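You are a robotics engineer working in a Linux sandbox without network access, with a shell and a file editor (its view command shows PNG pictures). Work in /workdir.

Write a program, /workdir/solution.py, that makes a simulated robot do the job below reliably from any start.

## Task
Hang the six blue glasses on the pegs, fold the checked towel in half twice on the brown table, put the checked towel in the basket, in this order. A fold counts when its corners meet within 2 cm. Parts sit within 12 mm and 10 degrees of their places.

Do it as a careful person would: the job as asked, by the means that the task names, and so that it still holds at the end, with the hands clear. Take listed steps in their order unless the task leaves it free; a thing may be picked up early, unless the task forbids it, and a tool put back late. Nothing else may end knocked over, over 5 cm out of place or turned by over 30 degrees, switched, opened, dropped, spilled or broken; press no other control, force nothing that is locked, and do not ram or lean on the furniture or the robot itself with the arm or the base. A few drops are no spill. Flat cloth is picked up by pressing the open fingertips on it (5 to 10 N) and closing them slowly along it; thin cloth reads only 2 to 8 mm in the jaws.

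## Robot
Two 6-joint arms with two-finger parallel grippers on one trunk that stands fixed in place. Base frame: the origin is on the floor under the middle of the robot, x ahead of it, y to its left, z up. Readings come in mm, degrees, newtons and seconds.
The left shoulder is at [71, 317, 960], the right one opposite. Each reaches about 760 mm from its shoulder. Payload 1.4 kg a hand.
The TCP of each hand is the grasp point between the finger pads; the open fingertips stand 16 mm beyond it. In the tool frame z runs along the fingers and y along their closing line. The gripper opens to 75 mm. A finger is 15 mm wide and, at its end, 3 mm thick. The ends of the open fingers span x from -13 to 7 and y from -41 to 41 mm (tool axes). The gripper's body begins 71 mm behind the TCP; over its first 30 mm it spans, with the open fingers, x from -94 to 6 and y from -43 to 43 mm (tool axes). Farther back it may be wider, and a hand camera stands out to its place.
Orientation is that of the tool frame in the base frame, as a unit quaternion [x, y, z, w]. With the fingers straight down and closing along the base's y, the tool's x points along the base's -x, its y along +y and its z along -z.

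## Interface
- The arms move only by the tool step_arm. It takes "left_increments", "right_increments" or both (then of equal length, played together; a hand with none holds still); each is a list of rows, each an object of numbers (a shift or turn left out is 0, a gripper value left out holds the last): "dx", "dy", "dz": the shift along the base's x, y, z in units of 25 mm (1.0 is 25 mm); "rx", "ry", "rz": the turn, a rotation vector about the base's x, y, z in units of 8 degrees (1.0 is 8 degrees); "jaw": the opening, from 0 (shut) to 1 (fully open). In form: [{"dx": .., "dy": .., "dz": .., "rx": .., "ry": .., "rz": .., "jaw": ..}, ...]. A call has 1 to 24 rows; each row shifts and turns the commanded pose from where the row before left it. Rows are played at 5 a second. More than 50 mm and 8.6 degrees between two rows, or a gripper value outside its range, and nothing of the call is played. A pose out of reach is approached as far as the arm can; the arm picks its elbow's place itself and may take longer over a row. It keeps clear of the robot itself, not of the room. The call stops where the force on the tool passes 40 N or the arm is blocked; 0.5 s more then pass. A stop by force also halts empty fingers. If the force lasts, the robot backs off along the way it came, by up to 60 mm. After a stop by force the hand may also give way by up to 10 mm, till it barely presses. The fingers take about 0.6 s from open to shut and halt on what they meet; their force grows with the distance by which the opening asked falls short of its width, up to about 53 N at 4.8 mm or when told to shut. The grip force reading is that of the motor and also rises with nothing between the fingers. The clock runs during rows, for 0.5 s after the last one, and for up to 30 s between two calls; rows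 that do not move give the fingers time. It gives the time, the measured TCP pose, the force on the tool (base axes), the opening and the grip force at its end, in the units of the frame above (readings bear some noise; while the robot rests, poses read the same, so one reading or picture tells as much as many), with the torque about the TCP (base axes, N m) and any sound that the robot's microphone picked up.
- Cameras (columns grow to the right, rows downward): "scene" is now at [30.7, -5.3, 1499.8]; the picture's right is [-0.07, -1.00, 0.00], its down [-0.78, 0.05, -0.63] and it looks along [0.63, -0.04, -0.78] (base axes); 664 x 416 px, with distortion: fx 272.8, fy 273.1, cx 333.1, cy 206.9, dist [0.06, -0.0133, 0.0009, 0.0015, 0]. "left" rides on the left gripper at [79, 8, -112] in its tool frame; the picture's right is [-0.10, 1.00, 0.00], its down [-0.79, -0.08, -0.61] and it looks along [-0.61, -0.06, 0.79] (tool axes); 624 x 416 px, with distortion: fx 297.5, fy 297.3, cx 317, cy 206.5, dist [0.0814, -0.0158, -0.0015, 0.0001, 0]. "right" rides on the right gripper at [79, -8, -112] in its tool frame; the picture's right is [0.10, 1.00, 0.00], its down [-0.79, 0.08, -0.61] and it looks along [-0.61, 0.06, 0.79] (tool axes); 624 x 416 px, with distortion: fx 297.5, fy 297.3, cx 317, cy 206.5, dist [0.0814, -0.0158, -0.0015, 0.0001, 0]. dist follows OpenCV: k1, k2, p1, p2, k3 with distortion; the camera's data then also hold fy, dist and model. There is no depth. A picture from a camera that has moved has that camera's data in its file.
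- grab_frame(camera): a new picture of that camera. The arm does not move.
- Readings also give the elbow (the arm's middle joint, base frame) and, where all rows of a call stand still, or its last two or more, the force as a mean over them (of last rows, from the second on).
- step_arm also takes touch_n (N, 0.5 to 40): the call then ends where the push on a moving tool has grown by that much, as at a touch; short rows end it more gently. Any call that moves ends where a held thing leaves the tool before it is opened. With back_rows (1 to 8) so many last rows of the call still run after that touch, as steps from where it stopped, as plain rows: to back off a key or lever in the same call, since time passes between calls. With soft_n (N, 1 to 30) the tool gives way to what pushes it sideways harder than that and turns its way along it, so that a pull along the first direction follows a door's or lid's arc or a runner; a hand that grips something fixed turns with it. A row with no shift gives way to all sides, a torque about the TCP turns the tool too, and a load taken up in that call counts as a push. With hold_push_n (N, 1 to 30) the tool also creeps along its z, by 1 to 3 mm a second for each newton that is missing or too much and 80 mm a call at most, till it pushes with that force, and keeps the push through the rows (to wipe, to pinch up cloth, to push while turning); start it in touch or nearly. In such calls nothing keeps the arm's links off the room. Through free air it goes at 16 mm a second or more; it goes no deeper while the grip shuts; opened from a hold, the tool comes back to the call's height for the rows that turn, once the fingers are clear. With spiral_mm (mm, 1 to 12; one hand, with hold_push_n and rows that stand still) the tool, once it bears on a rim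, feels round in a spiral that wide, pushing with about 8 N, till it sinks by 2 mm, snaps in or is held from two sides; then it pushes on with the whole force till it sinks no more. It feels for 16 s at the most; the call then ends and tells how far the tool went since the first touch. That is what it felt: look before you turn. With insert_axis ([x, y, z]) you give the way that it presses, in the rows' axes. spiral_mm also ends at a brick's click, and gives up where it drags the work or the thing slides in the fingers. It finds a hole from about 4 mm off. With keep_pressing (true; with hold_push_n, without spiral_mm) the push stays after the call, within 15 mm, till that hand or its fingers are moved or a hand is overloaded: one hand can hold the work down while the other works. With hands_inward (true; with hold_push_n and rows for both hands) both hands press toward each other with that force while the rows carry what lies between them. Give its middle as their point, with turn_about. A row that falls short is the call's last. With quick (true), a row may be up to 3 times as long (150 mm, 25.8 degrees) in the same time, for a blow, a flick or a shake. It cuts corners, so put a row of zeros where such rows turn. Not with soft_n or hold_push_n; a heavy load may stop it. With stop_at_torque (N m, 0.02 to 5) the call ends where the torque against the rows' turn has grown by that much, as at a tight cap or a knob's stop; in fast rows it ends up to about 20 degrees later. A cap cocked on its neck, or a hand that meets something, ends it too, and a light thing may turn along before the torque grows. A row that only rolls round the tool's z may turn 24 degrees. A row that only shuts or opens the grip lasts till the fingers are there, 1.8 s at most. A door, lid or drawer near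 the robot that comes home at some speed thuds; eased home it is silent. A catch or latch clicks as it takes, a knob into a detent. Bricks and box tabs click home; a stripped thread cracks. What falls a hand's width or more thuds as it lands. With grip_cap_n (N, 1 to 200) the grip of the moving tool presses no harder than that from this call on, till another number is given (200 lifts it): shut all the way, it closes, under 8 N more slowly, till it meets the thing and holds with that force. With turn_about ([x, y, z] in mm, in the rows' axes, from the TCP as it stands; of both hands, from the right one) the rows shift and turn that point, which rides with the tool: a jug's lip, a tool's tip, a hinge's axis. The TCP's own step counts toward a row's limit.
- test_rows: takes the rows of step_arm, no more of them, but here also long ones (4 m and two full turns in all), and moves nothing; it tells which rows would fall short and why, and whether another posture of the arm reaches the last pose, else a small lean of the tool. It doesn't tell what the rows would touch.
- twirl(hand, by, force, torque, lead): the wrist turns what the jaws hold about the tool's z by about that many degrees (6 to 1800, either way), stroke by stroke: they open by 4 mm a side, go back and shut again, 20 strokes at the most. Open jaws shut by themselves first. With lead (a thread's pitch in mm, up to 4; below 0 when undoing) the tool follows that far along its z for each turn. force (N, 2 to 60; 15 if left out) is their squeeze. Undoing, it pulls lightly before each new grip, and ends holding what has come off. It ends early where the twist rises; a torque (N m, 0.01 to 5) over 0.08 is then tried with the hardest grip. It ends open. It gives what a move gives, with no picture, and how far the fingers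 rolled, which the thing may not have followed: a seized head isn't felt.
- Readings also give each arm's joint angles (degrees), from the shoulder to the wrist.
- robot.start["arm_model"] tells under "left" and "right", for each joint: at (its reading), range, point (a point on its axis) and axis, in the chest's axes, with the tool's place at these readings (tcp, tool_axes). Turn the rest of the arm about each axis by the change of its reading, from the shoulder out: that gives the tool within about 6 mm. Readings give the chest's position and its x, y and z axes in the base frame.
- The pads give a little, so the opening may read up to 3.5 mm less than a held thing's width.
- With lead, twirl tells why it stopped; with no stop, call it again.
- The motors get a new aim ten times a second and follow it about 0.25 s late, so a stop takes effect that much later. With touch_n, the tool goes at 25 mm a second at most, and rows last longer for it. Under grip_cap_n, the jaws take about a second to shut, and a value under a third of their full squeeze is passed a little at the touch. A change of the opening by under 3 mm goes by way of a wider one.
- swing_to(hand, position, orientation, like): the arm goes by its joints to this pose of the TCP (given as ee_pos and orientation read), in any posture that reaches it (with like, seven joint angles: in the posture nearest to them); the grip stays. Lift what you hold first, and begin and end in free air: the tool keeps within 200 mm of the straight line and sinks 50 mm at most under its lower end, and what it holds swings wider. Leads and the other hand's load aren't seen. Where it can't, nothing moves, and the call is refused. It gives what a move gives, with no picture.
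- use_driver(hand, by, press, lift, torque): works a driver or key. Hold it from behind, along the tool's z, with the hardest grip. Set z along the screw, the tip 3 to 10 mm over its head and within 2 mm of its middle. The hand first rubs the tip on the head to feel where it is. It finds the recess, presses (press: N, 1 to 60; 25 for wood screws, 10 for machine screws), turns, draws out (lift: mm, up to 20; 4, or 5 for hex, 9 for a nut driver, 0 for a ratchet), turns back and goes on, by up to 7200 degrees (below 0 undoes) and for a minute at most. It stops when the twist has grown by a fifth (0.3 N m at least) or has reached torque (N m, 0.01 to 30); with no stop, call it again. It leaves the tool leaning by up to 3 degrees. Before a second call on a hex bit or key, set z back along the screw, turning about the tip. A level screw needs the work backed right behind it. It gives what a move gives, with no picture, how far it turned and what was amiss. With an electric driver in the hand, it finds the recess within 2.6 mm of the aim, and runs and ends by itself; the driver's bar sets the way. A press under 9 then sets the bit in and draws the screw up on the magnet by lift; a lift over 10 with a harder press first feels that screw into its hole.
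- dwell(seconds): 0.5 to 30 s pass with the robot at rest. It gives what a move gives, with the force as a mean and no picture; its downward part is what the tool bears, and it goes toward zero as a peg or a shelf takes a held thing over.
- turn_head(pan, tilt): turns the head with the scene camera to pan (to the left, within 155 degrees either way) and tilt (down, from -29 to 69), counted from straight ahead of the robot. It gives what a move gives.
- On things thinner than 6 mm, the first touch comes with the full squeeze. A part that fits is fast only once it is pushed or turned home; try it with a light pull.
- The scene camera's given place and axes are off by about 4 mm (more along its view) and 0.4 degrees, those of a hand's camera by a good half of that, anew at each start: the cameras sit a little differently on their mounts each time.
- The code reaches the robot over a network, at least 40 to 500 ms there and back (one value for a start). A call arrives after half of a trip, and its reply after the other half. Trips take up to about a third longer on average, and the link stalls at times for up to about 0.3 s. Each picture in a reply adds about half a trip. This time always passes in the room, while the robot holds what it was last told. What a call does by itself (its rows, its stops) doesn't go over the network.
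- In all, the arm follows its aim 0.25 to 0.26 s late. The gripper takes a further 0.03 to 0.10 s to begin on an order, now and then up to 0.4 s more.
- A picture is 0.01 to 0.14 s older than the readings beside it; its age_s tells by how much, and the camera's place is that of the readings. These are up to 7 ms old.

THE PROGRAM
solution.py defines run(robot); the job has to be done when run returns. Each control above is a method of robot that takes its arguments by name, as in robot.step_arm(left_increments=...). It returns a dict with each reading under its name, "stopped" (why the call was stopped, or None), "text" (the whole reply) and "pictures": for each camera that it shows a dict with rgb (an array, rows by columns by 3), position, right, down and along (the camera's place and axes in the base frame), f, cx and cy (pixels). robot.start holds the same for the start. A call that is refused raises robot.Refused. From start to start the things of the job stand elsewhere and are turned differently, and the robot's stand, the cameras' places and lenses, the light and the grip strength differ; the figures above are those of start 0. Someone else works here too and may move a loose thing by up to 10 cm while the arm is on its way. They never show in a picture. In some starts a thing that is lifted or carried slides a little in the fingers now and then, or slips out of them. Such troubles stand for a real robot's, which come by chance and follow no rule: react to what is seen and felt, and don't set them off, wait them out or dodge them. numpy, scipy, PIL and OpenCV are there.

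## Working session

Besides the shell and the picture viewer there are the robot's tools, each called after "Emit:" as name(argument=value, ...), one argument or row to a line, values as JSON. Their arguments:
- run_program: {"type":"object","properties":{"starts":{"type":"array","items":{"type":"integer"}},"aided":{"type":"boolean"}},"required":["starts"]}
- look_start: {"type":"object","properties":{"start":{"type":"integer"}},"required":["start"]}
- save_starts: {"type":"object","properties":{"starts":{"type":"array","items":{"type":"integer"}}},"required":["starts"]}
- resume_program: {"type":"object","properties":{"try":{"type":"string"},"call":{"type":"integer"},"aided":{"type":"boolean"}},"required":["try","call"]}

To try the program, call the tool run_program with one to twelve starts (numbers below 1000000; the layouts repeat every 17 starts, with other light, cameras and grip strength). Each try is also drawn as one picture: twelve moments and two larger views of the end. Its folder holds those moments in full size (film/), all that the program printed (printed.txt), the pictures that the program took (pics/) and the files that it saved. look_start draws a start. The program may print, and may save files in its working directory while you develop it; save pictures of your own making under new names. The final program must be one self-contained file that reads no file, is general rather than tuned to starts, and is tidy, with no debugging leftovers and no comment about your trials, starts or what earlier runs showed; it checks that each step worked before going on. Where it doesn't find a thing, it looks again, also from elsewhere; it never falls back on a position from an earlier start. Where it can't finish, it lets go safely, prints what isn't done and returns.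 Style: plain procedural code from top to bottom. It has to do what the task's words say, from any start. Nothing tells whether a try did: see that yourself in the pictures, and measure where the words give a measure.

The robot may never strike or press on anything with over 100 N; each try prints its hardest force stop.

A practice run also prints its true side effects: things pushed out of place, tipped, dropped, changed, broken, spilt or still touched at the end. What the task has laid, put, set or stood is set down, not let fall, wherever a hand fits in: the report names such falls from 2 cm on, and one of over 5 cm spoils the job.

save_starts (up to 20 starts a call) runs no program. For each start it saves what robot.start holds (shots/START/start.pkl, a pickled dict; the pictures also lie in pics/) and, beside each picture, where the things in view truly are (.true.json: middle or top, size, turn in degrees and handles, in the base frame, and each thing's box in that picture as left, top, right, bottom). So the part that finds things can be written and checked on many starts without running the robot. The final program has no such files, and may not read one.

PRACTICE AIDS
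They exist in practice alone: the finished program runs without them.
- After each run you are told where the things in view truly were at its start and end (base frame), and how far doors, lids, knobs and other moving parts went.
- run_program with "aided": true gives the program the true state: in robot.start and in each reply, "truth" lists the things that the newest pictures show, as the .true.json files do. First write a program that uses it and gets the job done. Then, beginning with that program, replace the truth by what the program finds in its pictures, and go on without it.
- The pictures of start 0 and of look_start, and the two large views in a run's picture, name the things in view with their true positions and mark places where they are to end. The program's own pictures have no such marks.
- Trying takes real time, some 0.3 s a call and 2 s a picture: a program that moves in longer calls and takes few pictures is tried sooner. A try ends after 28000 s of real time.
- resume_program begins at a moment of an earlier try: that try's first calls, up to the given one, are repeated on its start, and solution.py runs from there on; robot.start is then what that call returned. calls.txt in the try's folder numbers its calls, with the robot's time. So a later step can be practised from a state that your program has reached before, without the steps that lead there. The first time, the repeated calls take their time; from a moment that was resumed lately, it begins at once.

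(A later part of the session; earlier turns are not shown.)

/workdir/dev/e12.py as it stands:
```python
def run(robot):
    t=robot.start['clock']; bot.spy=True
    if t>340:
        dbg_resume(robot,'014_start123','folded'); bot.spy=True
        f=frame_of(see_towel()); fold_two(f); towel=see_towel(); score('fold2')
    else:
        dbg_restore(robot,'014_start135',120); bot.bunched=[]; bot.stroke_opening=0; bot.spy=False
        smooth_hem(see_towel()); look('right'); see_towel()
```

```bash
cd /workdir/dev; wc -l parts/*.py e_lib.py e12.py; cat parts/p1_arm.py
```

```text
  345 parts/p1_arm.py
  304 parts/p2_cam.py
  322 parts/p3_glass.py
  172 parts/p4_towel_see.py
  409 parts/p5_towel_hold.py
   58 parts/z_dbg.py
  179 e_lib.py
    8 e12.py
 1797 total
"""Hang six glasses on their pegs, spread and fold the towel twice, lay it in the basket.

Lengths are in mm and angles in degrees, in the robot's base frame.
A pose is a pair (place of the fingertips, rotation matrix of the tool).
"""
import itertools
from types import SimpleNamespace

import cv2
import numpy as np
from scipy import ndimage as ndi
from scipy.optimize import minimize
from scipy.spatial.transform import Rotation

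HANDS = ("left", "right")
TABLE = 750.0
UP = np.array([0.0, 0.0, 1.0])
TIP = np.array([5.0, 0.0, 16.0])                            # fingertips in the tool frame
CAMERA = np.array([80.0, 0.0, -135.0])                      # a hand's camera, from the fingertips
TRUNK = (192.0, 892.0)                                      # x and z within which a camera meets the trunk
FULL_JAW = 75.0
POSTURE = np.array([0.0, 30.0, 88.0, 38.0, 90.0, 0.0])      # usual joint angles at work
ELBOW_BEND = 31.0                                           # a straighter arm reads false forces
FRICTION = np.array([0.22, 1.0, 1.0, 0.98, 0.76, 0.85])     # how far each joint trails its aim
DROOP = np.array([0.0, -0.1, 0.2, 0.15, 0.1, 0.05])         # where it rests without friction
STIFFNESS = np.array([80.0, 80.0, 80.0, 10.0, 10.0, 10.0])  # N m per radian

bot = SimpleNamespace()


class Trouble(Exception):
    """A step cannot be finished."""


class Miss(Exception):
    """One attempt at a step went wrong; another may work."""


# ---------------------------------------------------------------- geometry

def unit(v):
    return np.asarray(v, float) / (np.linalg.norm(v) + 1e-12)


def dist(a, b):
    return float(np.linalg.norm(np.asarray(a, float) - b))


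def at(xy, z):
    return np.array([xy[0], xy[1], z], float)


def heading(v):
    return float(np.degrees(np.arctan2(v[1], v[0])))


def toward(angle):
    return np.array([np.cos(np.radians(angle)), np.sin(np.radians(angle))])


def wrap(angle, period=360.0):
    return (angle + period / 2) % period - period / 2


def turn(vector):
    """Rotation matrix of a rotation vector given in degrees."""
    return cv2.Rodrigues(np.radians(np.asarray(vector, float)))[0]


def turn_between(a, b):
    """Rotation vector, in degrees, that takes the axes a to the axes b."""
    return np.degrees(Rotation.from_matrix(b @ a.T).as_rotvec())


def tool(azimuth, tilt, roll=0.0):
    """Fingers that lean from straight down by tilt, toward azimuth."""
    return turn([0, 0, azimuth]) @ turn([0, 180 - tilt, 0]) @ turn([0, 0, roll])


# ---------------------------------------------------------------- kinematics

def read_arm_model(start, hand):
    model = start["arm_model"][hand]
    chest, axes = np.array(start["chest position"]), np.array(start["chest axes"]).T
    used = [i for i, (low, high) in enumerate(model["range"]) if high > low]
    tool_axes = Rotation.from_matrix(axes @ np.array(model["tool_axes"]).T).as_matrix()
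    return SimpleNamespace(
        used=used, zero=np.array(model["at"])[used], range=np.array(model["range"])[used].T,
        points=np.array(model["point"])[used] @ axes.T + chest,
        axes=np.array([unit(axes @ model["axis"][i]) for i in used]),
        tip=axes @ model["tcp"] + chest + tool_axes @ TIP, tool=tool_axes,
        side=np.zeros(6),       # which way each joint last turned, from -1 to 1
        errors=np.zeros(24))    # offset, gain and play of the joints, error of the camera's mount


def chain(hand, q):
    """Pose at the joint angles q, and a point and the axis of each joint."""
    arm = bot.arm[hand]
    R, shift, points, axes = np.eye(3), np.zeros(3), [], []
    for point, axis, angle in zip(arm.points, arm.axes, q - arm.zero):
        points.append(R @ point + shift)
        axes.append(R @ axis)
        step = turn(axis * angle)
        shift, R = shift + R @ (point - step @ point), R @ step
    return R @ arm.tip + shift, R @ arm.tool, np.array(points), np.array(axes)


def forward(hand, q):
    """Pose at the joint angles q, and the joints' Jacobian (per radian)."""
    tip, R, points, axes = chain(hand, q)
    return tip, R, np.c_[np.cross(axes, tip - points), axes].T


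def arm_balls(hand, q):
    """Centres and radii of balls that cover an arm, its gripper's body and its camera."""
    tip, R, points, _ = chain(hand, q)
    spine = [*points[1:5], tip - 135 * R[:, 2]]
    balls = [(a + (b - a) * s, 52) for a, b in zip(spine, spine[1:]) for s in np.linspace(0, 1, 6)]
    balls += [(tip + R @ offset, radius) for offset, radius in (
        ((-40, 25, -105), 42), ((-40, -25, -105), 42), ((-5, 0, -50), 28),
        ((40, 0, -150), 22), (CAMERA, 26))]
    return np.array([np.r_[centre, radius] for centre, radius in balls])


def true_joints(q, side, errors):
    """The angles at which the joints truly stand when they read q."""
    return q + errors[:6] + errors[6:12] * (q - POSTURE) / 50 - errors[12:18] * side


def read_joints(angles, side, errors):
    """What the joints read when they truly stand at these angles."""
    return POSTURE + (angles - true_joints(POSTURE, side, errors)) / (1 + errors[6:12] / 50)


def bearing(hand, p):
    return heading(np.asarray(p)[:2] - bot.arm[hand].points[0, :2])


def inverse(hand, pose, q=None, margin=3.0):
    """True joint angles for a pose, and by how much they fall short of it."""
    arm = bot.arm[hand]
    if q is None:
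        q = np.r_[bearing(hand, pose[0]) * arm.axes[0, 2], POSTURE[1:]]
    low, high = true_joints(arm.range + [[margin], [-margin]], 0, arm.errors)
    low[2] = ELBOW_BEND + 1.5 * margin
    weight = np.array([1, 1, 1, 150, 150, 150.0])
    for _ in range(40):
        p, R, J = forward(hand, q)
        miss = weight * np.r_[pose[0] - p, np.radians(turn_between(R, pose[1]))]
        if np.linalg.norm(miss) < 0.1:
            break
        J = J * weight[:, None]
        step = np.degrees(np.linalg.solve(J.T @ J + 50 * np.eye(6), J.T @ miss))
        stuck = ((q <= low) & (step < 0)) | ((q >= high) & (step > 0))
        if stuck.any():
            J[:, stuck] = 0
            step = np.degrees(np.linalg.solve(J.T @ J + 50 * np.eye(6), J.T @ miss))
        if np.abs(step).max() < 0.005:
            break
        q = np.clip(q + step * min(1.0, 20 / np.abs(step).max()), low, high)
    return q, float(np.linalg.norm(miss))


def reaches(hand, pose, margin=6.0):
    camera = pose[0] + pose[1] @ CAMERA
    if dist(camera[:2], bot.arm[hand].points[0, :2]) < 104 or (camera[0] < TRUNK[0] and camera[2] < TRUNK[1]):
        return False
    return inverse(hand, pose, margin=margin)[1] < 1


def leaned(hand, p, R):
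    """The pose at p with the axes R, leaned outward or inward no more than the arm needs."""
    across = np.cross(at(toward(bearing(hand, p)), 0), UP)
    poses = [(np.asarray(p, float), turn(across * lean) @ R) for lean in
             [*range(0, 80, 5), -8, -16, -24, -32]]
    return next((pose for pose in poses if reaches(hand, pose)), poses[9])


def clearance(poses):
    """The gap between the two arms at these poses."""
    a, b = (arm_balls(hand, inverse(hand, poses[hand])[0]) for hand in HANDS)
    return (np.linalg.norm(a[:, None, :3] - b[:, :3], axis=2) - a[:, 3:] - b[:, 3]).min()


def joints(hand):
    return np.array(bot.now[hand + "_joint angles"], float)[bot.arm[hand].used]


def angles(hand):
    return true_joints(joints(hand), bot.arm[hand].side, bot.arm[hand].errors)


def where(hand):
    """The true pose of a hand."""
    return forward(hand, angles(hand))[:2]


def width(hand):
    return bot.now[hand + "_width"]


# ---------------------------------------------------------------- motion

def connect(robot):
    bot.robot, bot.now = robot, robot.start
    bot.arm = {hand: read_arm_model(robot.start, hand) for hand in HANDS}
    bot.head_error = np.zeros(6)
    bot.balance = {}
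    for hand in HANDS:
        restart_aim(hand, joints(hand), False)


def restart_aim(hand, sent, unsure):
    """Take the place where a hand stands as its aim; sent is what its motors were last told."""
    arm = bot.arm[hand]
    arm.sent, arm.unsure, arm.goal = sent, unsure, angles(hand)
    arm.aim, arm.push = where(hand), np.zeros(3)


def send(targets, jaws=None, **options):
    """Play joint targets, one a row, as the shifts and turns that step_arm takes."""
    count = max(len(qs) for qs in targets.values())
    for first in range(0, count, 24):
        rows = {}
        for hand, qs in targets.items():
            arm = bot.arm[hand]
            poses = [forward(hand, q)[:2] for q in [arm.sent] + qs[first:first + 24]]
            arm.sent = qs[first:first + 24][-1]
            rows[hand + "_increments"] = []
            for i, ((p0, R0), (p1, R1)) in enumerate(zip(poses, poses[1:])):
                change = np.r_[(p1 - R1 @ TIP - p0 + R0 @ TIP) / 25, turn_between(R0, R1) / 8]
                row = dict(zip(("dx", "dy", "dz", "rx", "ry", "rz"), change.tolist()))
                if jaws and hand in jaws:
                    row["jaw"] = float(np.broadcast_to(jaws[hand], count)[first + i]) / FULL_JAW
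                rows[hand + "_increments"].append(row)
        bot.now = bot.robot.step_arm(**rows, **options)
        dbg_call(targets)  #DBG
        if bot.now["stopped"] or "out of reach" in bot.now["text"]:
            for hand in targets:
                restart_aim(hand, joints(hand), True)
            raise Miss(bot.now["stopped"] or "an arm fell short of its pose")


def spring(hand, q, force):
    """How far the aim of the soft joints must lie beyond q to press with this force."""
    return np.degrees(forward(hand, q)[2][:3].T @ force / 1000 / STIFFNESS)


def fit_rows(targets, jaws):
    """Put rows between those that shift or turn more than a row may."""
    count = len(next(iter(targets.values())))
    parts = np.ones(count, int)
    for hand, qs in targets.items():
        poses = [forward(hand, q)[:2] for q in [bot.arm[hand].sent] + qs]
        for i, ((p0, R0), (p1, R1)) in enumerate(zip(poses, poses[1:])):
            size = max(dist(p0, p1) / 45, np.linalg.norm(turn_between(R0, R1)) / 8.2)
            parts[i] = max(parts[i], int(size) + 1)
    for hand, qs in targets.items():
        before = [bot.arm[hand].sent] + qs
        targets[hand] = [a + (b - a) * (k + 1) / n
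                         for a, b, n in zip(before, qs, parts) for k in range(n)]
    return targets, {hand: np.repeat(np.broadcast_to(jaw, count), parts)
                     for hand, jaw in (jaws or {}).items()}


def follow(paths, jaws=None, push=None, **options):
    """Lead the hands along lists of poses, with the joints' friction made up for."""
    targets = {}
    for hand, path in paths.items():
        arm = bot.arm[hand]
        force = np.zeros(3) if push is None else np.asarray(push[hand], float)
        targets[hand] = []
        for i, pose in enumerate(path):
            q, short = inverse(hand, pose, arm.goal)
            if short > 5: dbg("SHORT", hand, pose[0], short, q)  #DBG
            arm.side = np.clip(arm.side + (q - arm.goal) / 0.3, -1, 1)
            share = min(1.0, (i + 1) / min(3, len(path)))
            sent = (read_joints(q, arm.side, arm.errors) + FRICTION * arm.side - DROOP
                    + spring(hand, q, arm.push + (force - arm.push) * share))
            targets[hand].append(np.clip(sent, arm.range[0] + 2.5, arm.range[1] - 2.5))
            arm.goal = q
        arm.aim, arm.push = path[-1], force
    send(*fit_rows(targets, jaws), **options)


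def blend(a, b, share):
    return a[0] + (b[0] - a[0]) * share, turn(turn_between(a[1], b[1]) * share) @ a[1]


def travel(routes, step=35.0, jaws=None, rest=0, **options):
    """Move the hands together in straight legs through poses; step is the mm a row."""
    paths = {hand: [] for hand in routes}
    for leg in range(len(next(iter(routes.values())))):
        ends = {hand: (paths[hand][-1] if leg else bot.arm[hand].aim, route[leg])
                for hand, route in routes.items()}
        count = int(max(max(dist(a[0], b[0]) / step,
                            np.linalg.norm(turn_between(a[1], b[1])) / 6.5)
                        for a, b in ends.values())) + 1
        for hand, (a, b) in ends.items():
            paths[hand] += [blend(a, b, (i + 1) / count) for i in range(count)]
    follow({hand: path + path[-1:] * rest for hand, path in paths.items()}, jaws, **options)


def go(hand, *route, jaw=None, **options):
    travel({hand: route}, jaws=None if jaw is None else {hand: jaw}, **options)


def raised(pose, by):
    return pose[0] + UP * by, pose[1]


def settle(hands, within=2.5, tries=2):
    """Nudge the joints that keep the hands off their aim."""
    for _ in range(tries):
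        targets = {}
        for hand in hands:
            arm = bot.arm[hand]
            p, R, J = forward(hand, angles(hand))
            if dist(p, arm.aim[0]) < within and np.linalg.norm(turn_between(R, arm.aim[1])) < within:
                continue
            miss, held = arm.goal - angles(hand), arm.sent + DROOP - joints(hand)
            onward = miss * arm.side > 0.5 * np.abs(miss)
            effect = np.radians(np.abs(miss)) * np.maximum(np.linalg.norm(J[:3], axis=0), 80)
            off = effect > np.where(onward, 0.8, 1.4)
            arm.side = np.where(off, np.sign(miss), arm.side)
            lead = np.where(onward, held, 0.8 * FRICTION * arm.side)
            sent = read_joints(arm.goal, arm.side, arm.errors) + lead - DROOP
            targets[hand] = [np.where(off, sent, arm.sent)] * 3
        if not targets:
            return
        send(*fit_rows(targets, None))


def set_jaws(jaws, rows=3):
    """Move the fingers evenly to these openings while the arms keep their aim and push."""
    steps = {hand: np.r_[np.clip(np.linspace(width(hand), jaw, rows + 1)[1:], 0, FULL_JAW), jaw]
             for hand, jaw in jaws.items()}
    # Rows that stand quite still would each wait for the fingers, so the wrist rolls a little.
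    rolls = [np.r_[0, 0, 0, 0, 0, 0.3 * ((rows - row) % 2 if row < rows else 0)] for row in range(1, rows + 2)]
    send({hand: [bot.arm[hand].sent + roll for roll in rolls] for hand in jaws}, steps)


def lag(hand):
    """How far a hand stands from its aim."""
    return where(hand)[0] - bot.arm[hand].aim[0]
```

```bash
cd /workdir/dev; cat parts/p2_cam.py
```

```text
# ---------------------------------------------------------------- cameras

TABLE_HUE = np.array([0.41, -0.43])     # log(red / green), log(blue / green) of the lit table


def look(camera):
    """A new picture, with the joint readings it was taken at."""
    view = dict(bot.robot.grab_frame(camera=camera)["pictures"][camera], name=camera)
    view["read"] = (np.array(view["position"], float),
                    Rotation.from_matrix([view["right"], view["down"], view["along"]]).as_matrix())
    view["joints"] = {hand: joints(hand) for hand in HANDS}
    view["sides"] = {hand: bot.arm[hand].side for hand in HANDS}
    view["widths"] = {hand: width(hand) for hand in HANDS}
    add_colours(view)
    return correct(view)


def add_colours(view):
    """Log colour ratios u and v, balanced so that the table has its known hue."""
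    rgb = cv2.GaussianBlur(view["rgb"].astype(np.float32), (0, 0), 0.8)
    log = np.log(rgb + 8)
    hue = np.dstack([log[..., 0] - log[..., 1], log[..., 2] - log[..., 1]])
    bright = rgb[::3, ::3, 0] > 60
    samples, mode = hue[::3, ::3][bright], TABLE_HUE
    for radius in (0.25, 0.15, 0.08, 0.06):
        near = np.linalg.norm(samples - mode, axis=1) < radius
        if near.sum() > 100:
            mode = np.median(samples[near], axis=0)
    level = np.median(rgb[::3, ::3, 0][bright][near]) if near.sum() > 100 else 140.0
    if near.sum() > 2500 or view["name"] not in bot.balance:
        bot.balance[view["name"]] = mode, level
    mode, level = bot.balance[view["name"]]
    hue += (TABLE_HUE - mode).astype(np.float32)
    view.update(u=hue[..., 0], v=hue[..., 1], light=rgb / level)


def corrected(view, errors):
    """Place and axes of a camera, given the errors of its arm and of its mount."""
    place, axes = view["read"]
    place, axes = place + errors[-6:-3] @ axes, turn(errors[-3:]) @ axes
    if view["name"] in HANDS:
        hand = view["name"]
        q, side = view["joints"][hand], view["sides"][hand]
        (p0, R0, _), (p1, R1, _) = forward(hand, q), forward(hand, true_joints(q, side, errors))
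        place, axes = p1 + R1 @ R0.T @ (place - p0), axes @ R0 @ R1.T
    return place, axes


def correct(view):
    arm = bot.arm.get(view["name"])
    view["place"], view["axes"] = corrected(view, arm.errors if arm else bot.head_error)
    return view


def project(view, points):
    """Pixels of points; those far outside the view get a pixel outside the picture."""
    X = (np.asarray(points, float) - view["place"]) @ view["axes"].T
    depth = np.maximum(X[..., 2], 1e-6)
    x, y = X[..., 0] / depth, X[..., 1] / depth
    outside = np.hypot(x, y) > 1.8
    x, y = np.where(outside, -1.8, x), np.where(outside, -1.8, y)
    k1, k2, p1, p2, k3 = view["dist"]
    r2 = np.minimum(x * x + y * y, 3.3)
    gain = 1 + r2 * (k1 + r2 * (k2 + r2 * k3))
    return np.stack([view["f"] * (x * gain + 2 * p1 * x * y + p2 * (r2 + 2 * x * x)) + view["cx"],
                     view["fy"] * (y * gain + 2 * p2 * x * y + p1 * (r2 + 2 * y * y)) + view["cy"]], -1)


def sight_lines(view, pixels):
    """Directions of pixels in the camera's own axes, scaled to a depth of 1."""
    if not len(pixels):
        return np.zeros((0, 3))
    K = np.array([[view["f"], 0, view["cx"]], [0, view["fy"], view["cy"]], [0, 0, 1.0]])
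    flat = cv2.undistortPoints(np.asarray(pixels, float).reshape(-1, 1, 2), K,
                               np.array(view["dist"], float))[:, 0]
    return np.c_[flat, np.ones(len(flat))]


def on_level(place, axes, lines, z):
    rays = lines @ axes
    return place + rays * ((z - place[2]) / np.minimum(rays[:, 2], -1e-3))[:, None]


def robot_mask(view):
    """The pixels that the robot itself may cover."""
    mask = np.zeros(view["u"].shape, np.uint8)
    for hand in HANDS:
        q = true_joints(view["joints"][hand], view["sides"][hand], bot.arm[hand].errors)
        tip, R, _ = forward(hand, q)
        half = view["widths"][hand] / 2
        parts = [[(x, side * (half + y), z) for xs, ys, z in (((-14, 4), (-2, 5), 2), ((-30, 8), (-2, 36), -78))
                  for x in xs for y in ys] for side in (-1, 1)]
        parts.append(list(itertools.product((-60, 8), (-62, 62), (-95, -72))))
        for part in parts:
            pixels = project(view, tip + np.array(part) @ R.T)
            if pixels.min() > -150:
                cv2.fillConvexPoly(mask, cv2.convexHull(pixels.astype(np.int32)), 1)
        for ball in arm_balls(hand, q) if hand != view["name"] else []:
            reach, pixel = dist(ball[:3], view["place"]), project(view, ball[:3])
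            depth = (ball[:3] - view["place"]) @ view["axes"][2]
            if depth > 0.5 * reach:
                cv2.circle(mask, pixel.astype(int).tolist(), int(view["f"] * ball[3] * reach / depth ** 2), 1, -1)
    return mask > 0


def plan_grid(centre, half, cell):
    """Points of a square map seen from above; its rows run along x and its columns along y."""
    steps = np.arange(-half, half + cell / 2, cell)
    return np.dstack(np.meshgrid(centre[0] + steps, centre[1] + steps, indexing="ij"))


def from_above(view, layer, grid, z=TABLE, outside=0.0):
    """A layer of a picture, resampled on a map at the height z."""
    pixels = project(view, np.dstack([grid, np.full(grid.shape[:2], z)])).astype(np.float32)
    return cv2.remap(layer.astype(np.float32), pixels[..., 0], pixels[..., 1], cv2.INTER_LINEAR,
                     borderValue=outside)


def disc(radius):
    return cv2.getStructuringElement(cv2.MORPH_ELLIPSE, (2 * int(radius) + 1,) * 2)


def grown(mask, cells):
    return cv2.dilate(mask.astype(np.uint8), disc(cells)) > 0


def shrunk(mask, cells):
    return cv2.erode(mask.astype(np.uint8), disc(cells)) > 0


def biggest(mask, weight=None):
    labels, count = ndi.label(mask)
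    sizes = ndi.sum(mask if weight is None else weight, labels, np.arange(1, count + 1))
    return labels == 1 + np.argmax(sizes) if count else mask


def map_point(grid, cell_index):
    return grid[0, 0] + np.asarray(cell_index, float) * (grid[1, 1] - grid[0, 0])


# ---------------------------------------------------------------- calibration

def table_spots(view):
    """Sight lines to the light spots of the table cloth."""
    grid = plan_grid((600, 50), 640, 2.0)
    plain = np.hypot(view["u"] - 0.39, 0.7 * (view["v"] + 0.44)) < 0.11
    plain = ndi.binary_erosion(ndi.binary_closing(plain, iterations=2), iterations=3)
    known = (from_above(view, plain, grid) > 0.99).astype(np.float32)
    shade = from_above(view, np.log(view["light"][..., :2].sum(2) + 0.05), grid) * known
    fine, coarse = (cv2.GaussianBlur(shade, (0, 0), s) / (cv2.GaussianBlur(known, (0, 0), s) + 1e-3)
                    for s in (2.2, 8))
    spots = (fine - coarse) * known
    peaks = (spots == ndi.maximum_filter(spots, 13)) & (spots > 0.035)
    peaks &= ndi.distance_transform_edt(known) > 5
    found = []
    for i, j in np.argwhere(peaks[6:-6, 6:-6]):
        patch = np.maximum(spots[i:i + 13, j:j + 13] - 0.5 * spots[i + 6, j + 6], 0)
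        point = at(map_point(grid, np.array(ndi.center_of_mass(patch)) + (i, j)), TABLE)
        if unit(view["place"] - point)[2] > 0.3:
            found.append(point)
    return sight_lines(view, project(view, found) if found else [])


def pair_spots(place, axes, lines, marks, within):
    """Pairs (spot of a hand's picture, spot of the scene picture) that lie in the same direction."""
    rays, wanted = lines @ axes, marks - place
    cosine = (rays / np.linalg.norm(rays, axis=1)[:, None]) @ (
        wanted / np.linalg.norm(wanted, axis=1)[:, None]).T
    angle = np.degrees(np.arccos(np.minimum(cosine.max(1), 1)))
    return np.flatnonzero(angle < within), cosine.argmax(1)[angle < within], angle


def first_offsets(hand, views, marks):
    """Joint offsets that give the twist of the tool at which most spots agree."""
    frames = [forward(hand, view["joints"][hand]) for view in views]

    def agreement(twist):
        total = 0.0
        for view, (tip, R, _) in zip(views, frames):
            spin = turn(R @ twist)
            angle = pair_spots(tip + spin @ (view["read"][0] - tip), view["read"][1] @ spin.T,
                               view["spots"], marks, 0)[2]
            total += np.exp(-(angle / 1.8) ** 2).sum()
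        return total - 0.01 * np.dot(twist, twist)

    twist = max(itertools.product(np.arange(-7.5, 8, 1.5), repeat=3), key=agreement)
    J = np.vstack([J / [[8], [8], [8], [0.02], [0.02], [0.02]] for _, _, J in frames])
    wanted = np.concatenate([np.r_[0, 0, 0, R @ twist / 0.02] for _, R, _ in frames])
    return np.linalg.lstsq(J, wanted, rcond=None)[0]


def slopes(function, x, step=0.02):
    """Value of a function and its Jacobian."""
    value = function(x)
    return value, np.array([(function(x + dx) - value) / step for dx in step * np.eye(len(x))]).T


def calibrate(scene, views, tolerance):
    """Find the errors of both arms and of the cameras from spots that two cameras both see."""
    for view in [scene] + views:
        if "spots" not in view:
            view["spots"] = table_spots(view)
    views = [view for view in views if len(view["spots"]) > 1]
    marks = on_level(*scene["read"], scene["spots"], TABLE)
    spread = np.r_[1, 3, 3, 3, 2, 2, [0.8] * 6, 0.15, 0.1, 0.1, 0.3, 0.3, 0.3, [1.5] * 3, [0.2] * 3]
    usual = np.r_[np.zeros(12), 0.1, 0, 0, 0.2, 0.3, 0.1, np.zeros(6)]
    spread, usual = np.r_[spread, spread, 3, 3, 5, [0.35] * 3], np.r_[usual, usual, np.zeros(6)]
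    x = usual.copy()
    for k, hand in enumerate(HANDS):
        own = [view for view in views if view["name"] == hand]
        if len(own) < 3 or len(marks) < 6:
            return False
        x[24 * k:24 * k + 6] = first_offsets(hand, own, marks)

    for within in (3.5, 3.0, 2.5, 2.0, 2.0, 1.6, 1.6):
        normal, pull = np.diag(spread ** -2.0), (usual - x) / spread ** 2
        left_over = {hand: [] for hand in HANDS}
        marks = on_level(*corrected(scene, x[48:]), scene["spots"], TABLE)
        for view in views:
            hand = view["name"]
            used = np.r_[24 * HANDS.index(hand) + np.arange(24), 48:54]
            own, other, _ = pair_spots(*corrected(view, x[used[:24]]), view["spots"], marks, within)

            def misses(errors):
                place, axes = corrected(view, errors[:24])
                X = (on_level(*corrected(scene, errors[24:]), scene["spots"][other], TABLE) - place) @ axes.T
                q = view["joints"][hand]
                tip = forward(hand, true_joints(q, 0, errors))[0] - forward(hand, q)[0]
                return np.r_[(X - view["spots"][own] * X[:, 2:])[:, :2].ravel(), tip / 10]

            miss, J = slopes(misses, x[used])
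            slack = J[:, :6] * 0.15
            weight = np.linalg.inv(np.diag(4 + miss ** 2) + slack @ slack.T)
            normal[np.ix_(used, used)] += J.T @ weight @ J
            pull[used] -= J.T @ weight @ miss
            left_over[hand] += list(np.abs(miss[:-3]))
        x += np.linalg.solve(normal, pull)
    dbg("calib", [(len(m) // 2, round(float(np.median(m)), 2)) for m in left_over.values()], sum(len(v["spots"]) for v in views), len(marks), "\n", x[:24], "\n", x[24:48], x[48:])  #DBG
    for k, hand in enumerate(HANDS):
        bot.arm[hand].errors = x[24 * k:24 * k + 24]
        bot.arm[hand].goal, bot.arm[hand].aim = angles(hand), where(hand)
    bot.head_error = x[48:]
    return all(len(miss) >= 36 and np.median(miss) < tolerance for miss in left_over.values())


def ready_pose(hand):
    """Where a hand waits, clear of the table and of the scene camera's view."""
    side = 1 if hand == "left" else -1
    return np.array([250.0, 430.0 * side, 1000.0]), tool(30 * side, 25)


def swing_home(hand):
    """Go to the waiting place by the joints, which also makes the motors' aim known again."""
    arm = bot.arm[hand]
    q = read_joints(inverse(hand, ready_pose(hand))[0], 0, arm.errors)
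    tip, R, _ = forward(hand, q)
    like = np.zeros(7)
    like[arm.used] = q
    try:
        bot.now = bot.robot.swing_to(hand=hand, position=(tip - R @ TIP).tolist(), like=like.tolist(),
                                     orientation=Rotation.from_matrix(R).as_quat().tolist())
    except bot.robot.Refused:
        dbg("swing refused")  #DBG
        return
    restart_aim(hand, q, bool(bot.now["stopped"]))
    dbg("swing"); dbg_call([hand])  #DBG


def park(hands=HANDS):
    """Rise, and take the hands back to their waiting places."""
    routes = {}
    for hand in hands:
        p, R = bot.arm[hand].aim
        if dist(p, ready_pose(hand)[0]) > 8 or bot.arm[hand].unsure:
            routes[hand] = [leaned(hand, at(p, max(p[2], 890)), R), ready_pose(hand)]
    try:
        if routes:
            travel(routes, step=44, rest=1)
    except Miss:
        pass
    for hand in 2 * list(hands):
        if bot.arm[hand].unsure:
            swing_home(hand)


def survey():
    """Look at the table from many postures, and calibrate the arms and the cameras with it."""
    travel({hand: [ready_pose(hand)] for hand in HANDS}, step=44)
    bot.now = bot.robot.turn_head(pan=6, tilt=52)
    bot.first_scene, bot.views = look("scene"), []
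    stops = [(400, 430, 950, 12, 0, 0), (450, 330, 910, 22, 12, 15), (390, 200, 950, 14, -12, -18),
             (470, 60, 920, 30, 10, 20), (380, -20, 905, 16, 25, -5), (420, 120, 905, 24, -10, 0),
             (500, 400, 930, 40, 0, -15), (400, 300, 905, 6, 14, 12)]
    for again in (0, 1):
        for x, y, z, tilt, yaw, roll in stops:
            places = {"left": np.array([x + 30 * again, y, z]),
                      "right": np.array([x + 30 * again, y - 370, z])}
            travel({hand: [(p, tool(bearing(hand, p) + yaw, tilt + 6 * again + 10 * (p[1] > 0 and hand == "right"), roll))]
                    for hand, p in places.items()}, step=44, rest=2)
            bot.views += [look(hand) for hand in HANDS]
        if calibrate(bot.first_scene, bot.views, 2.2 + again):
            return
    raise Trouble("the cameras do not agree on where the table is")
```

```bash
cd /workdir/dev; cat parts/p3_glass.py
```

```text
# ---------------------------------------------------------------- seeing the glasses and the stand

GLASS = ((28.4, 0.0), (25.45, 47.5), (22.5, 95.0))      # radius at each height, rim down
PEG = ((21.7, 0.0), (15.0, 64.0), (11.0, 69.0))
PLATE = TABLE + 6
RING = np.array([at(toward(angle), 0) for angle in range(0, 360, 15)])


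def solid(foot, profile, axes=np.eye(3)):
    return foot + np.vstack([RING * radius + UP * height for radius, height in profile]) @ axes.T


def on_stand(stand, points):
    """Points given in the axes of the stand (x, y, turn), in the base frame."""
    return at(stand, PLATE) + np.array(points, float) @ turn([0, 0, stand[2]]).T


def pegs(stand):
    return on_stand(stand, list(itertools.product((-36.25, 36.25), (-72, 0, 72), [0])))


def stand_solids(stand):
    plate = on_stand(stand, list(itertools.product((-69.5, 69.5), np.linspace(-110, 110, 4), (-6, 0))))
    return [plate] + [solid(peg, PEG) for peg in pegs(stand)]


def paint(view, solids):
    """The pixels that these convex solids cover."""
    mask = np.zeros(view["u"].shape, np.uint8)
    for points in solids:
        X = (points - view["place"]) @ view["axes"].T
        points = points[np.hypot(X[:, 0], X[:, 1]) < 1.8 * X[:, 2]]
        if len(points) > 5:
            hull = cv2.convexHull(project(view, points).astype(np.float32))[:, 0]
            out = hull - hull.mean(0)
            hull -= 0.5 * out / (np.linalg.norm(out, axis=1)[:, None] + 1e-6)
            cv2.fillConvexPoly(mask, np.round(hull * 16).astype(np.int32), 1, shift=4)
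    return mask


def evidence(view):
    """For each pixel, from -1 to 1, whether it shows a blue glass and whether the red stand."""
    u, v, free = view["u"], view["v"], ~robot_mask(view)
    blue = np.clip((v - u - 0.12) / 0.2, -1, 1)
    blue = np.where(view["light"][..., 2] > 0.25, blue, np.minimum(blue, -0.3))
    red = np.clip(np.minimum(u - 0.55, u + v - 0.28) / 0.12, -1, 1)
    return (blue * free).astype(np.float32), (red * (free & ~grown(blue > 0, 2))).astype(np.float32)


def fit(view, layer, solids_of, guess, spread):
    """The values near guess whose solids best cover the layer, and their share of agreement."""
    guess, spread = np.array(guess, float), np.array(spread, float)
    size = np.sqrt(paint(view, solids_of(guess)).sum() + 100.0)

    def cost(x):
        mask = paint(view, solids_of(guess + x * spread))
        return 0.3 * x @ x - cv2.mean(layer, mask)[0] * cv2.countNonZero(mask) / size

    x = np.zeros(len(guess))
    for step in (0.8, -0.3):
        simplex = x + np.vstack([0 * x, step * np.eye(len(x))])
        x = minimize(cost, x, method="Nelder-Mead",
                     options=dict(initial_simplex=simplex, xatol=0.03, fatol=0.05, maxfev=120)).x
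    under = layer[paint(view, solids_of(guess + x * spread)) > 0]
    return guess + x * spread, float(under.sum() / (np.abs(under).sum() + 0.15 * len(under) + 20))


def fit_glass(view, blue, guess, others, spread=10):
    """Foot of the glass near guess, and how well it agrees with the picture."""
    layer = np.where(paint(view, [solid(foot, GLASS) for foot in others]) > 0, np.minimum(blue, 0), blue)
    xy, share = fit(view, layer, lambda xy: [solid(at(xy, guess[2]), GLASS)], guess[:2], (spread, spread))
    return at(xy, guess[2]), share


def find_stand(view, red):
    grid = plan_grid((550, 300), 400, 4.0)
    cover = cv2.blur(from_above(view, red, grid, PLATE), (55, 35))
    xy = grid[np.unravel_index(cover.argmax(), cover.shape)]
    guesses = [np.r_[xy, angle] for angle in (0, 60, -60)] + bot.stands[-1:]
    fits = [fit(view, red, stand_solids, guess, (25, 25, 15)) for guess in guesses]
    return max(fits, key=lambda found: red[paint(view, stand_solids(found[0])) > 0].sum())


def find_glasses(view, blue, known):
    """Feet of all glasses that stand in view, beginning with the known ones."""
    grid, glasses = plan_grid((550, 250), 450, 3.0), list(known)
    while len(glasses) < 6:
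        layer = np.where(paint(view, [solid(foot, GLASS) for foot in glasses]) > 0, np.minimum(blue, 0), blue)
        score = sum(cv2.filter2D(from_above(view, layer, grid, TABLE + 4 + height), -1,
                                 disc(radius / 3) / disc(radius / 3).sum()) for radius, height in GLASS)
        for foot in glasses:
            score[np.linalg.norm(grid - foot[:2], axis=2) < 45] = -1
        if score.max() < 0.5:
            break
        glasses.append(at(grid[np.unravel_index(score.argmax(), score.shape)], TABLE + 4))
        for i in 2 * list(range(len(glasses) - 1, len(known) - 1, -1)):
            if dist(glasses[i], glasses[-1]) < 140:
                glasses[i] = fit_glass(view, blue, glasses[i], glasses[:i] + glasses[i + 1:], 20)[0]
    return glasses


def glass_scene(view):
    """The loose glasses and the numbers of the pegs that bear one."""
    blue, red = evidence(view)
    stand, share = find_stand(view, red)
    if share < 0.3:
        raise Miss("the stand is not to be seen")
    if not bot.stands or np.abs(stand - bot.stands[-1]).max() > 5:
        bot.stands.append(stand)
        bot.stand = None
    places = pegs(stand)
    taken = []
    for i, peg in enumerate(places):
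        tops = project(view, solid(peg, ((16, 95), (8, 95), (12, 60)))).round().astype(int)
        under = blue[np.clip(tops[:, 1], 0, len(blue) - 1), np.clip(tops[:, 0], 0, blue.shape[1] - 1)]
        if (under > 0).mean() > 0.85:
            taken.append(i)
    loose = find_glasses(view, blue, places[taken])[len(taken):]
    dbg("scene: stand", stand, share, "taken", taken, "loose", np.array(loose).tolist() and np.array(loose)[:, :2].round().tolist())  #DBG
    return loose, taken


# ---------------------------------------------------------------- hanging the glasses

HOLD = np.array([-8.0, 0.0, -26.0])     # from the fingertips to where a glass's axis is gripped
TAPER = 0.124                           # of a glass's width, for each mm of its height
GRIP_HEIGHT = 77.0                      # above the rim
CARRY = 868.0                           # height of a carried rim: above all other glasses
JAW_AT_TRAY, JAW_AT_STAND = 69.0, 61.0


def glass_pose(foot, R):
    return foot + UP * GRIP_HEIGHT - R @ HOLD, R


def hand_gap(pose, opening, posts):
    """The gap between a hand and upright posts (x, y, radius, top)."""
    balls = [(x, side * (opening + thick) / 2, z, thick / 2) for side in (-1, 1) for x in (-14, -2)
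             for z, thick in ((0, 3), (-15, 8), (-30, 14), (-50, 23))]
    balls += [(x, y, -100, 16) for x in (-85, -45, -10) for y in (-45, 0, 45)]
    balls = np.array(balls + [(40, 0, -150, 22), (*CAMERA, 26), (0, 0, -150, 45)], float)
    centres, posts = pose[0] + balls[:, :3] @ pose[1].T, np.array(list(posts) + [(0, 0, 2000, TABLE - 20)])
    beside = np.linalg.norm(centres[:, None, :2] - posts[:, :2], axis=2) - posts[:, 2]
    above = centres[:, 2:] - posts[:, 3]
    gaps = np.where((beside > 0) & (above > 0), np.hypot(beside, above), np.maximum(beside, above))
    return (gaps - balls[:, 3:]).min()


def best_axes(foot, tilt, opening, posts):
    """The roomiest way to hold a glass at foot with this tilt: its merit and the tool's axes."""
    ways = []
    for yaw in (0, -10, 10, -20, 20, -32, 32, -45, 45, -60, 60):
        R = tool(bearing("left", foot) + yaw, tilt)
        ways.append((min(hand_gap(glass_pose(foot, R), opening, posts), 16) - abs(yaw) / 12, R))
    for merit, R in sorted(ways, key=lambda way: -way[0]):
        if all(reaches("left", glass_pose(at(foot, z), R)) for z in (CARRY, foot[2])):
            return merit, R
    return -100.0, None


def plan_carry(loose, taken):
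    """Which glass goes on which peg next, and the tool's axes at either end."""
    places, plans = pegs(bot.stand), []
    outer = np.sign(bearing("left", bot.stand))
    peg = max(set(range(6)) - set(taken), key=lambda i: 4 * places[i][0] + outer * places[i][1])

    def posts(glass):
        return ([(*foot[:2], 25, foot[2] + 95) for foot in loose + list(places[taken]) if foot is not glass]
                + [(*places[i][:2], 17, PLATE + 69) for i in range(6) if i != peg])

    tilts = [tilt for tilt in range(5, 66, 5) if best_axes(places[peg], tilt, JAW_AT_STAND, [])[1] is not None]
    for tilt, glass in itertools.product(tilts[:5], loose):
        room, pick = best_axes(glass, tilt, JAW_AT_TRAY, posts(glass))
        more_room, put = best_axes(places[peg], tilt, JAW_AT_STAND, posts(glass))
        if pick is not None and put is not None:
            merit = min(room, more_room) + (room + more_room) / 4 - abs(tilt - 10) / 5 - glass[0] / 30 + outer * glass[1] / 60
            plans.append((merit, glass, peg, pick, put))
            if merit >= max(plan[0] for plan in plans): best = (room, more_room, tilt, peg, glass)  #DBG
    if not plans:
        raise Trouble("a glass or its peg is out of reach")
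    dbg("plan", *best)  #DBG
    return max(plans, key=lambda plan: plan[0])[1:]


def measure_stand():
    """The stand's place as the left hand's own camera sees it."""
    seen, found = bot.stands[-1], []
    azimuth = bearing("left", seen)
    for back, height, tilt in ((135, 905, 28), (75, 895, 38)):
        go("left", leaned("left", at(seen[:2] - back * toward(azimuth), height), tool(azimuth, tilt)),
           jaw=FULL_JAW, step=44, rest=2)
        view = look("left")
        x, share = fit(view, evidence(view)[1], lambda x: [points + UP * x[3] for points in stand_solids(x)],
                       np.r_[seen, 0], (8, 8, 1.5, 3))
        dbg("stand", x - np.r_[seen, 0], share)  #DBG
        found += [x[:3]] if share > 0.3 else []
    if not found:
        raise Miss("the stand is not where it was")
    return np.mean(found, axis=0)


def glass_slide():
    """How far the held glass has slid down; the fingers close along its taper as it does."""
    if width("left") < 40:
        raise Miss("the glass slipped out of the fingers")
    slid = max(bot.grip - width("left"), 0) / TAPER
    bot.held, bot.grip = bot.held - UP @ where("left")[1] * slid, width("left")
    return slid


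def pick_glass(glass, R, others):
    """Look at the glass from close by, grip it and lift it. Gives the place it stood at."""
    outward = at(toward(heading(R[:, 1]) - 90), 0)
    go("left", leaned("left", at(glass, 915) - 25 * outward, tool(heading(outward), 12)),
       jaw=JAW_AT_TRAY, step=44, rest=2)
    view = look("left")
    blue = evidence(view)[0]
    others = [fit_glass(view, blue, foot, [glass] + others[:i] + others[i + 1:], 5)[0]
              if dist(foot, glass) < 140 else foot for i, foot in enumerate(others)]
    foot, share = fit_glass(view, blue, glass, others)
    dbg("glass", glass, foot - glass, share)  #DBG
    if share < 0.6 or dist(foot, glass) > 18:
        raise Miss("the glass is not where it was")
    pose = glass_pose(foot, R)
    go("left", raised(pose, 70), raised(pose, 45), step=25)
    go("left", pose, step=14, rest=2)
    if lag("left")[2] > 10:
        raise Miss("the fingers met something beside the glass")
    settle(["left"], within=7, tries=1)
    set_jaws({"left": 0}, rows=5)
    if not 43 < width("left") < 58:
        raise Miss("the glass is not in the fingers")
    tip, axes = where("left")
    bot.held, bot.grip = (foot - tip) @ axes, width("left")
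    go("left", raised(pose, 25), step=10)
    go("left", raised(pose, CARRY - foot[2] + 4), step=25)
    return foot


def see_held_glass(view, blue, R, others):
    """Where the held glass's foot is, in the tool frame; the glass stood upright at the axes R."""
    tip, axes = where("left")
    seen_through = [(0.98 * radius, height) for radius, height in GLASS]

    def placed(x):
        upright, pitch, across = axes @ R.T, turn(axes[:, 1] * x[3]), axes[:, 1]
        shift = np.cross(across, upright[:, 2]) * x[0] + across * x[1] + upright[:, 2] * x[2]
        return tip + axes @ HOLD + pitch @ axes @ (bot.held - HOLD) + shift, pitch @ upright

    layer = np.where(paint(view, [solid(foot, GLASS) for foot in others]) > 0, np.minimum(blue, 0), blue)
    x, share = fit(view, layer, lambda x: [solid(placed(x)[0], seen_through, placed(x)[1])],
                   np.zeros(4), (4, 2, 5, 4))
    dbg("held", x, share)  #DBG
    return (placed(x)[0] - tip) @ axes


def lower_glass(place, R):
    """Set the held glass down at a place and leave it. Tells whether it got all the way down."""
    def pose(height):
        return at(place, height) - R @ bot.held, R

    go("left", pose(CARRY), pose(PLATE + 86), step=18, rest=2)
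    settle(["left"], within=6, tries=1)
    for height in (PLATE + 45, place[2] - 3):
        go("left", pose(height), step=12, rest=2)
        if lag("left")[2] > 14:
            go("left", pose(CARRY), step=18)
            return False
    set_jaws({"left": JAW_AT_STAND}, rows=4)
    go("left", pose(place[2] + 30), step=12)
    go("left", pose(place[2] + 85), step=25)
    return True


def put_glass(peg, R, others):
    """Check the grip and the stand from close by, and let the held glass down over a peg."""
    outward, place = at(toward(heading(R[:, 1]) - 90), 0), pegs(bot.stand)[peg]
    ahead = at(place, CARRY + 4) - 50 * outward - R @ bot.held, R
    go("left", *[leaned("left", *raised(pose, 24)) for pose in (bot.arm["left"].aim, ahead)], ahead, step=28, rest=2)
    glass_slide()
    view = look("left")
    blue, red = evidence(view)
    bot.held = see_held_glass(view, blue, R, others)
    under = red[paint(view, stand_solids(bot.stand)) > 0]
    dbg("stand agrees", under.sum() / (np.abs(under).sum() + 1500))  #DBG
    return under.sum() > -0.25 * (np.abs(under).sum() + 1500) and lower_glass(place, R)


def hang_one_glass():
    """Hang the next glass. Tells whether all of them hang already."""
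    park(["left"])
    loose, taken = glass_scene(look("scene"))
    if len(taken) == 6:
        return True
    if not loose:
        raise Miss("a glass is missing")
    if bot.stand is None:
        bot.stand = measure_stand()
    if bot.tray_seen is None:
        bot.tray_seen = np.mean(loose, axis=0)[:2]
    glass, peg, pick, put = plan_carry(loose, taken)
    others = [foot for foot in loose if foot is not glass] + list(pegs(bot.stand)[taken])
    foot = pick_glass(glass, pick, others)
    if glass_slide() > 14 or not put_glass(peg, put, others):
        dbg("PUT BACK")  #DBG
        bot.stand = None
        lower_glass(foot, pick)
    return False


def hang_glasses():
    bot.stands, bot.tray, bot.tray_seen = [], None, None
    for _ in range(16):
        try:
            if hang_one_glass():
                return
        except Miss as miss:
            dbg("MISS", miss)  #DBG
            set_jaws({"left": JAW_AT_TRAY})
    raise Trouble("not all glasses hang on their pegs")
```

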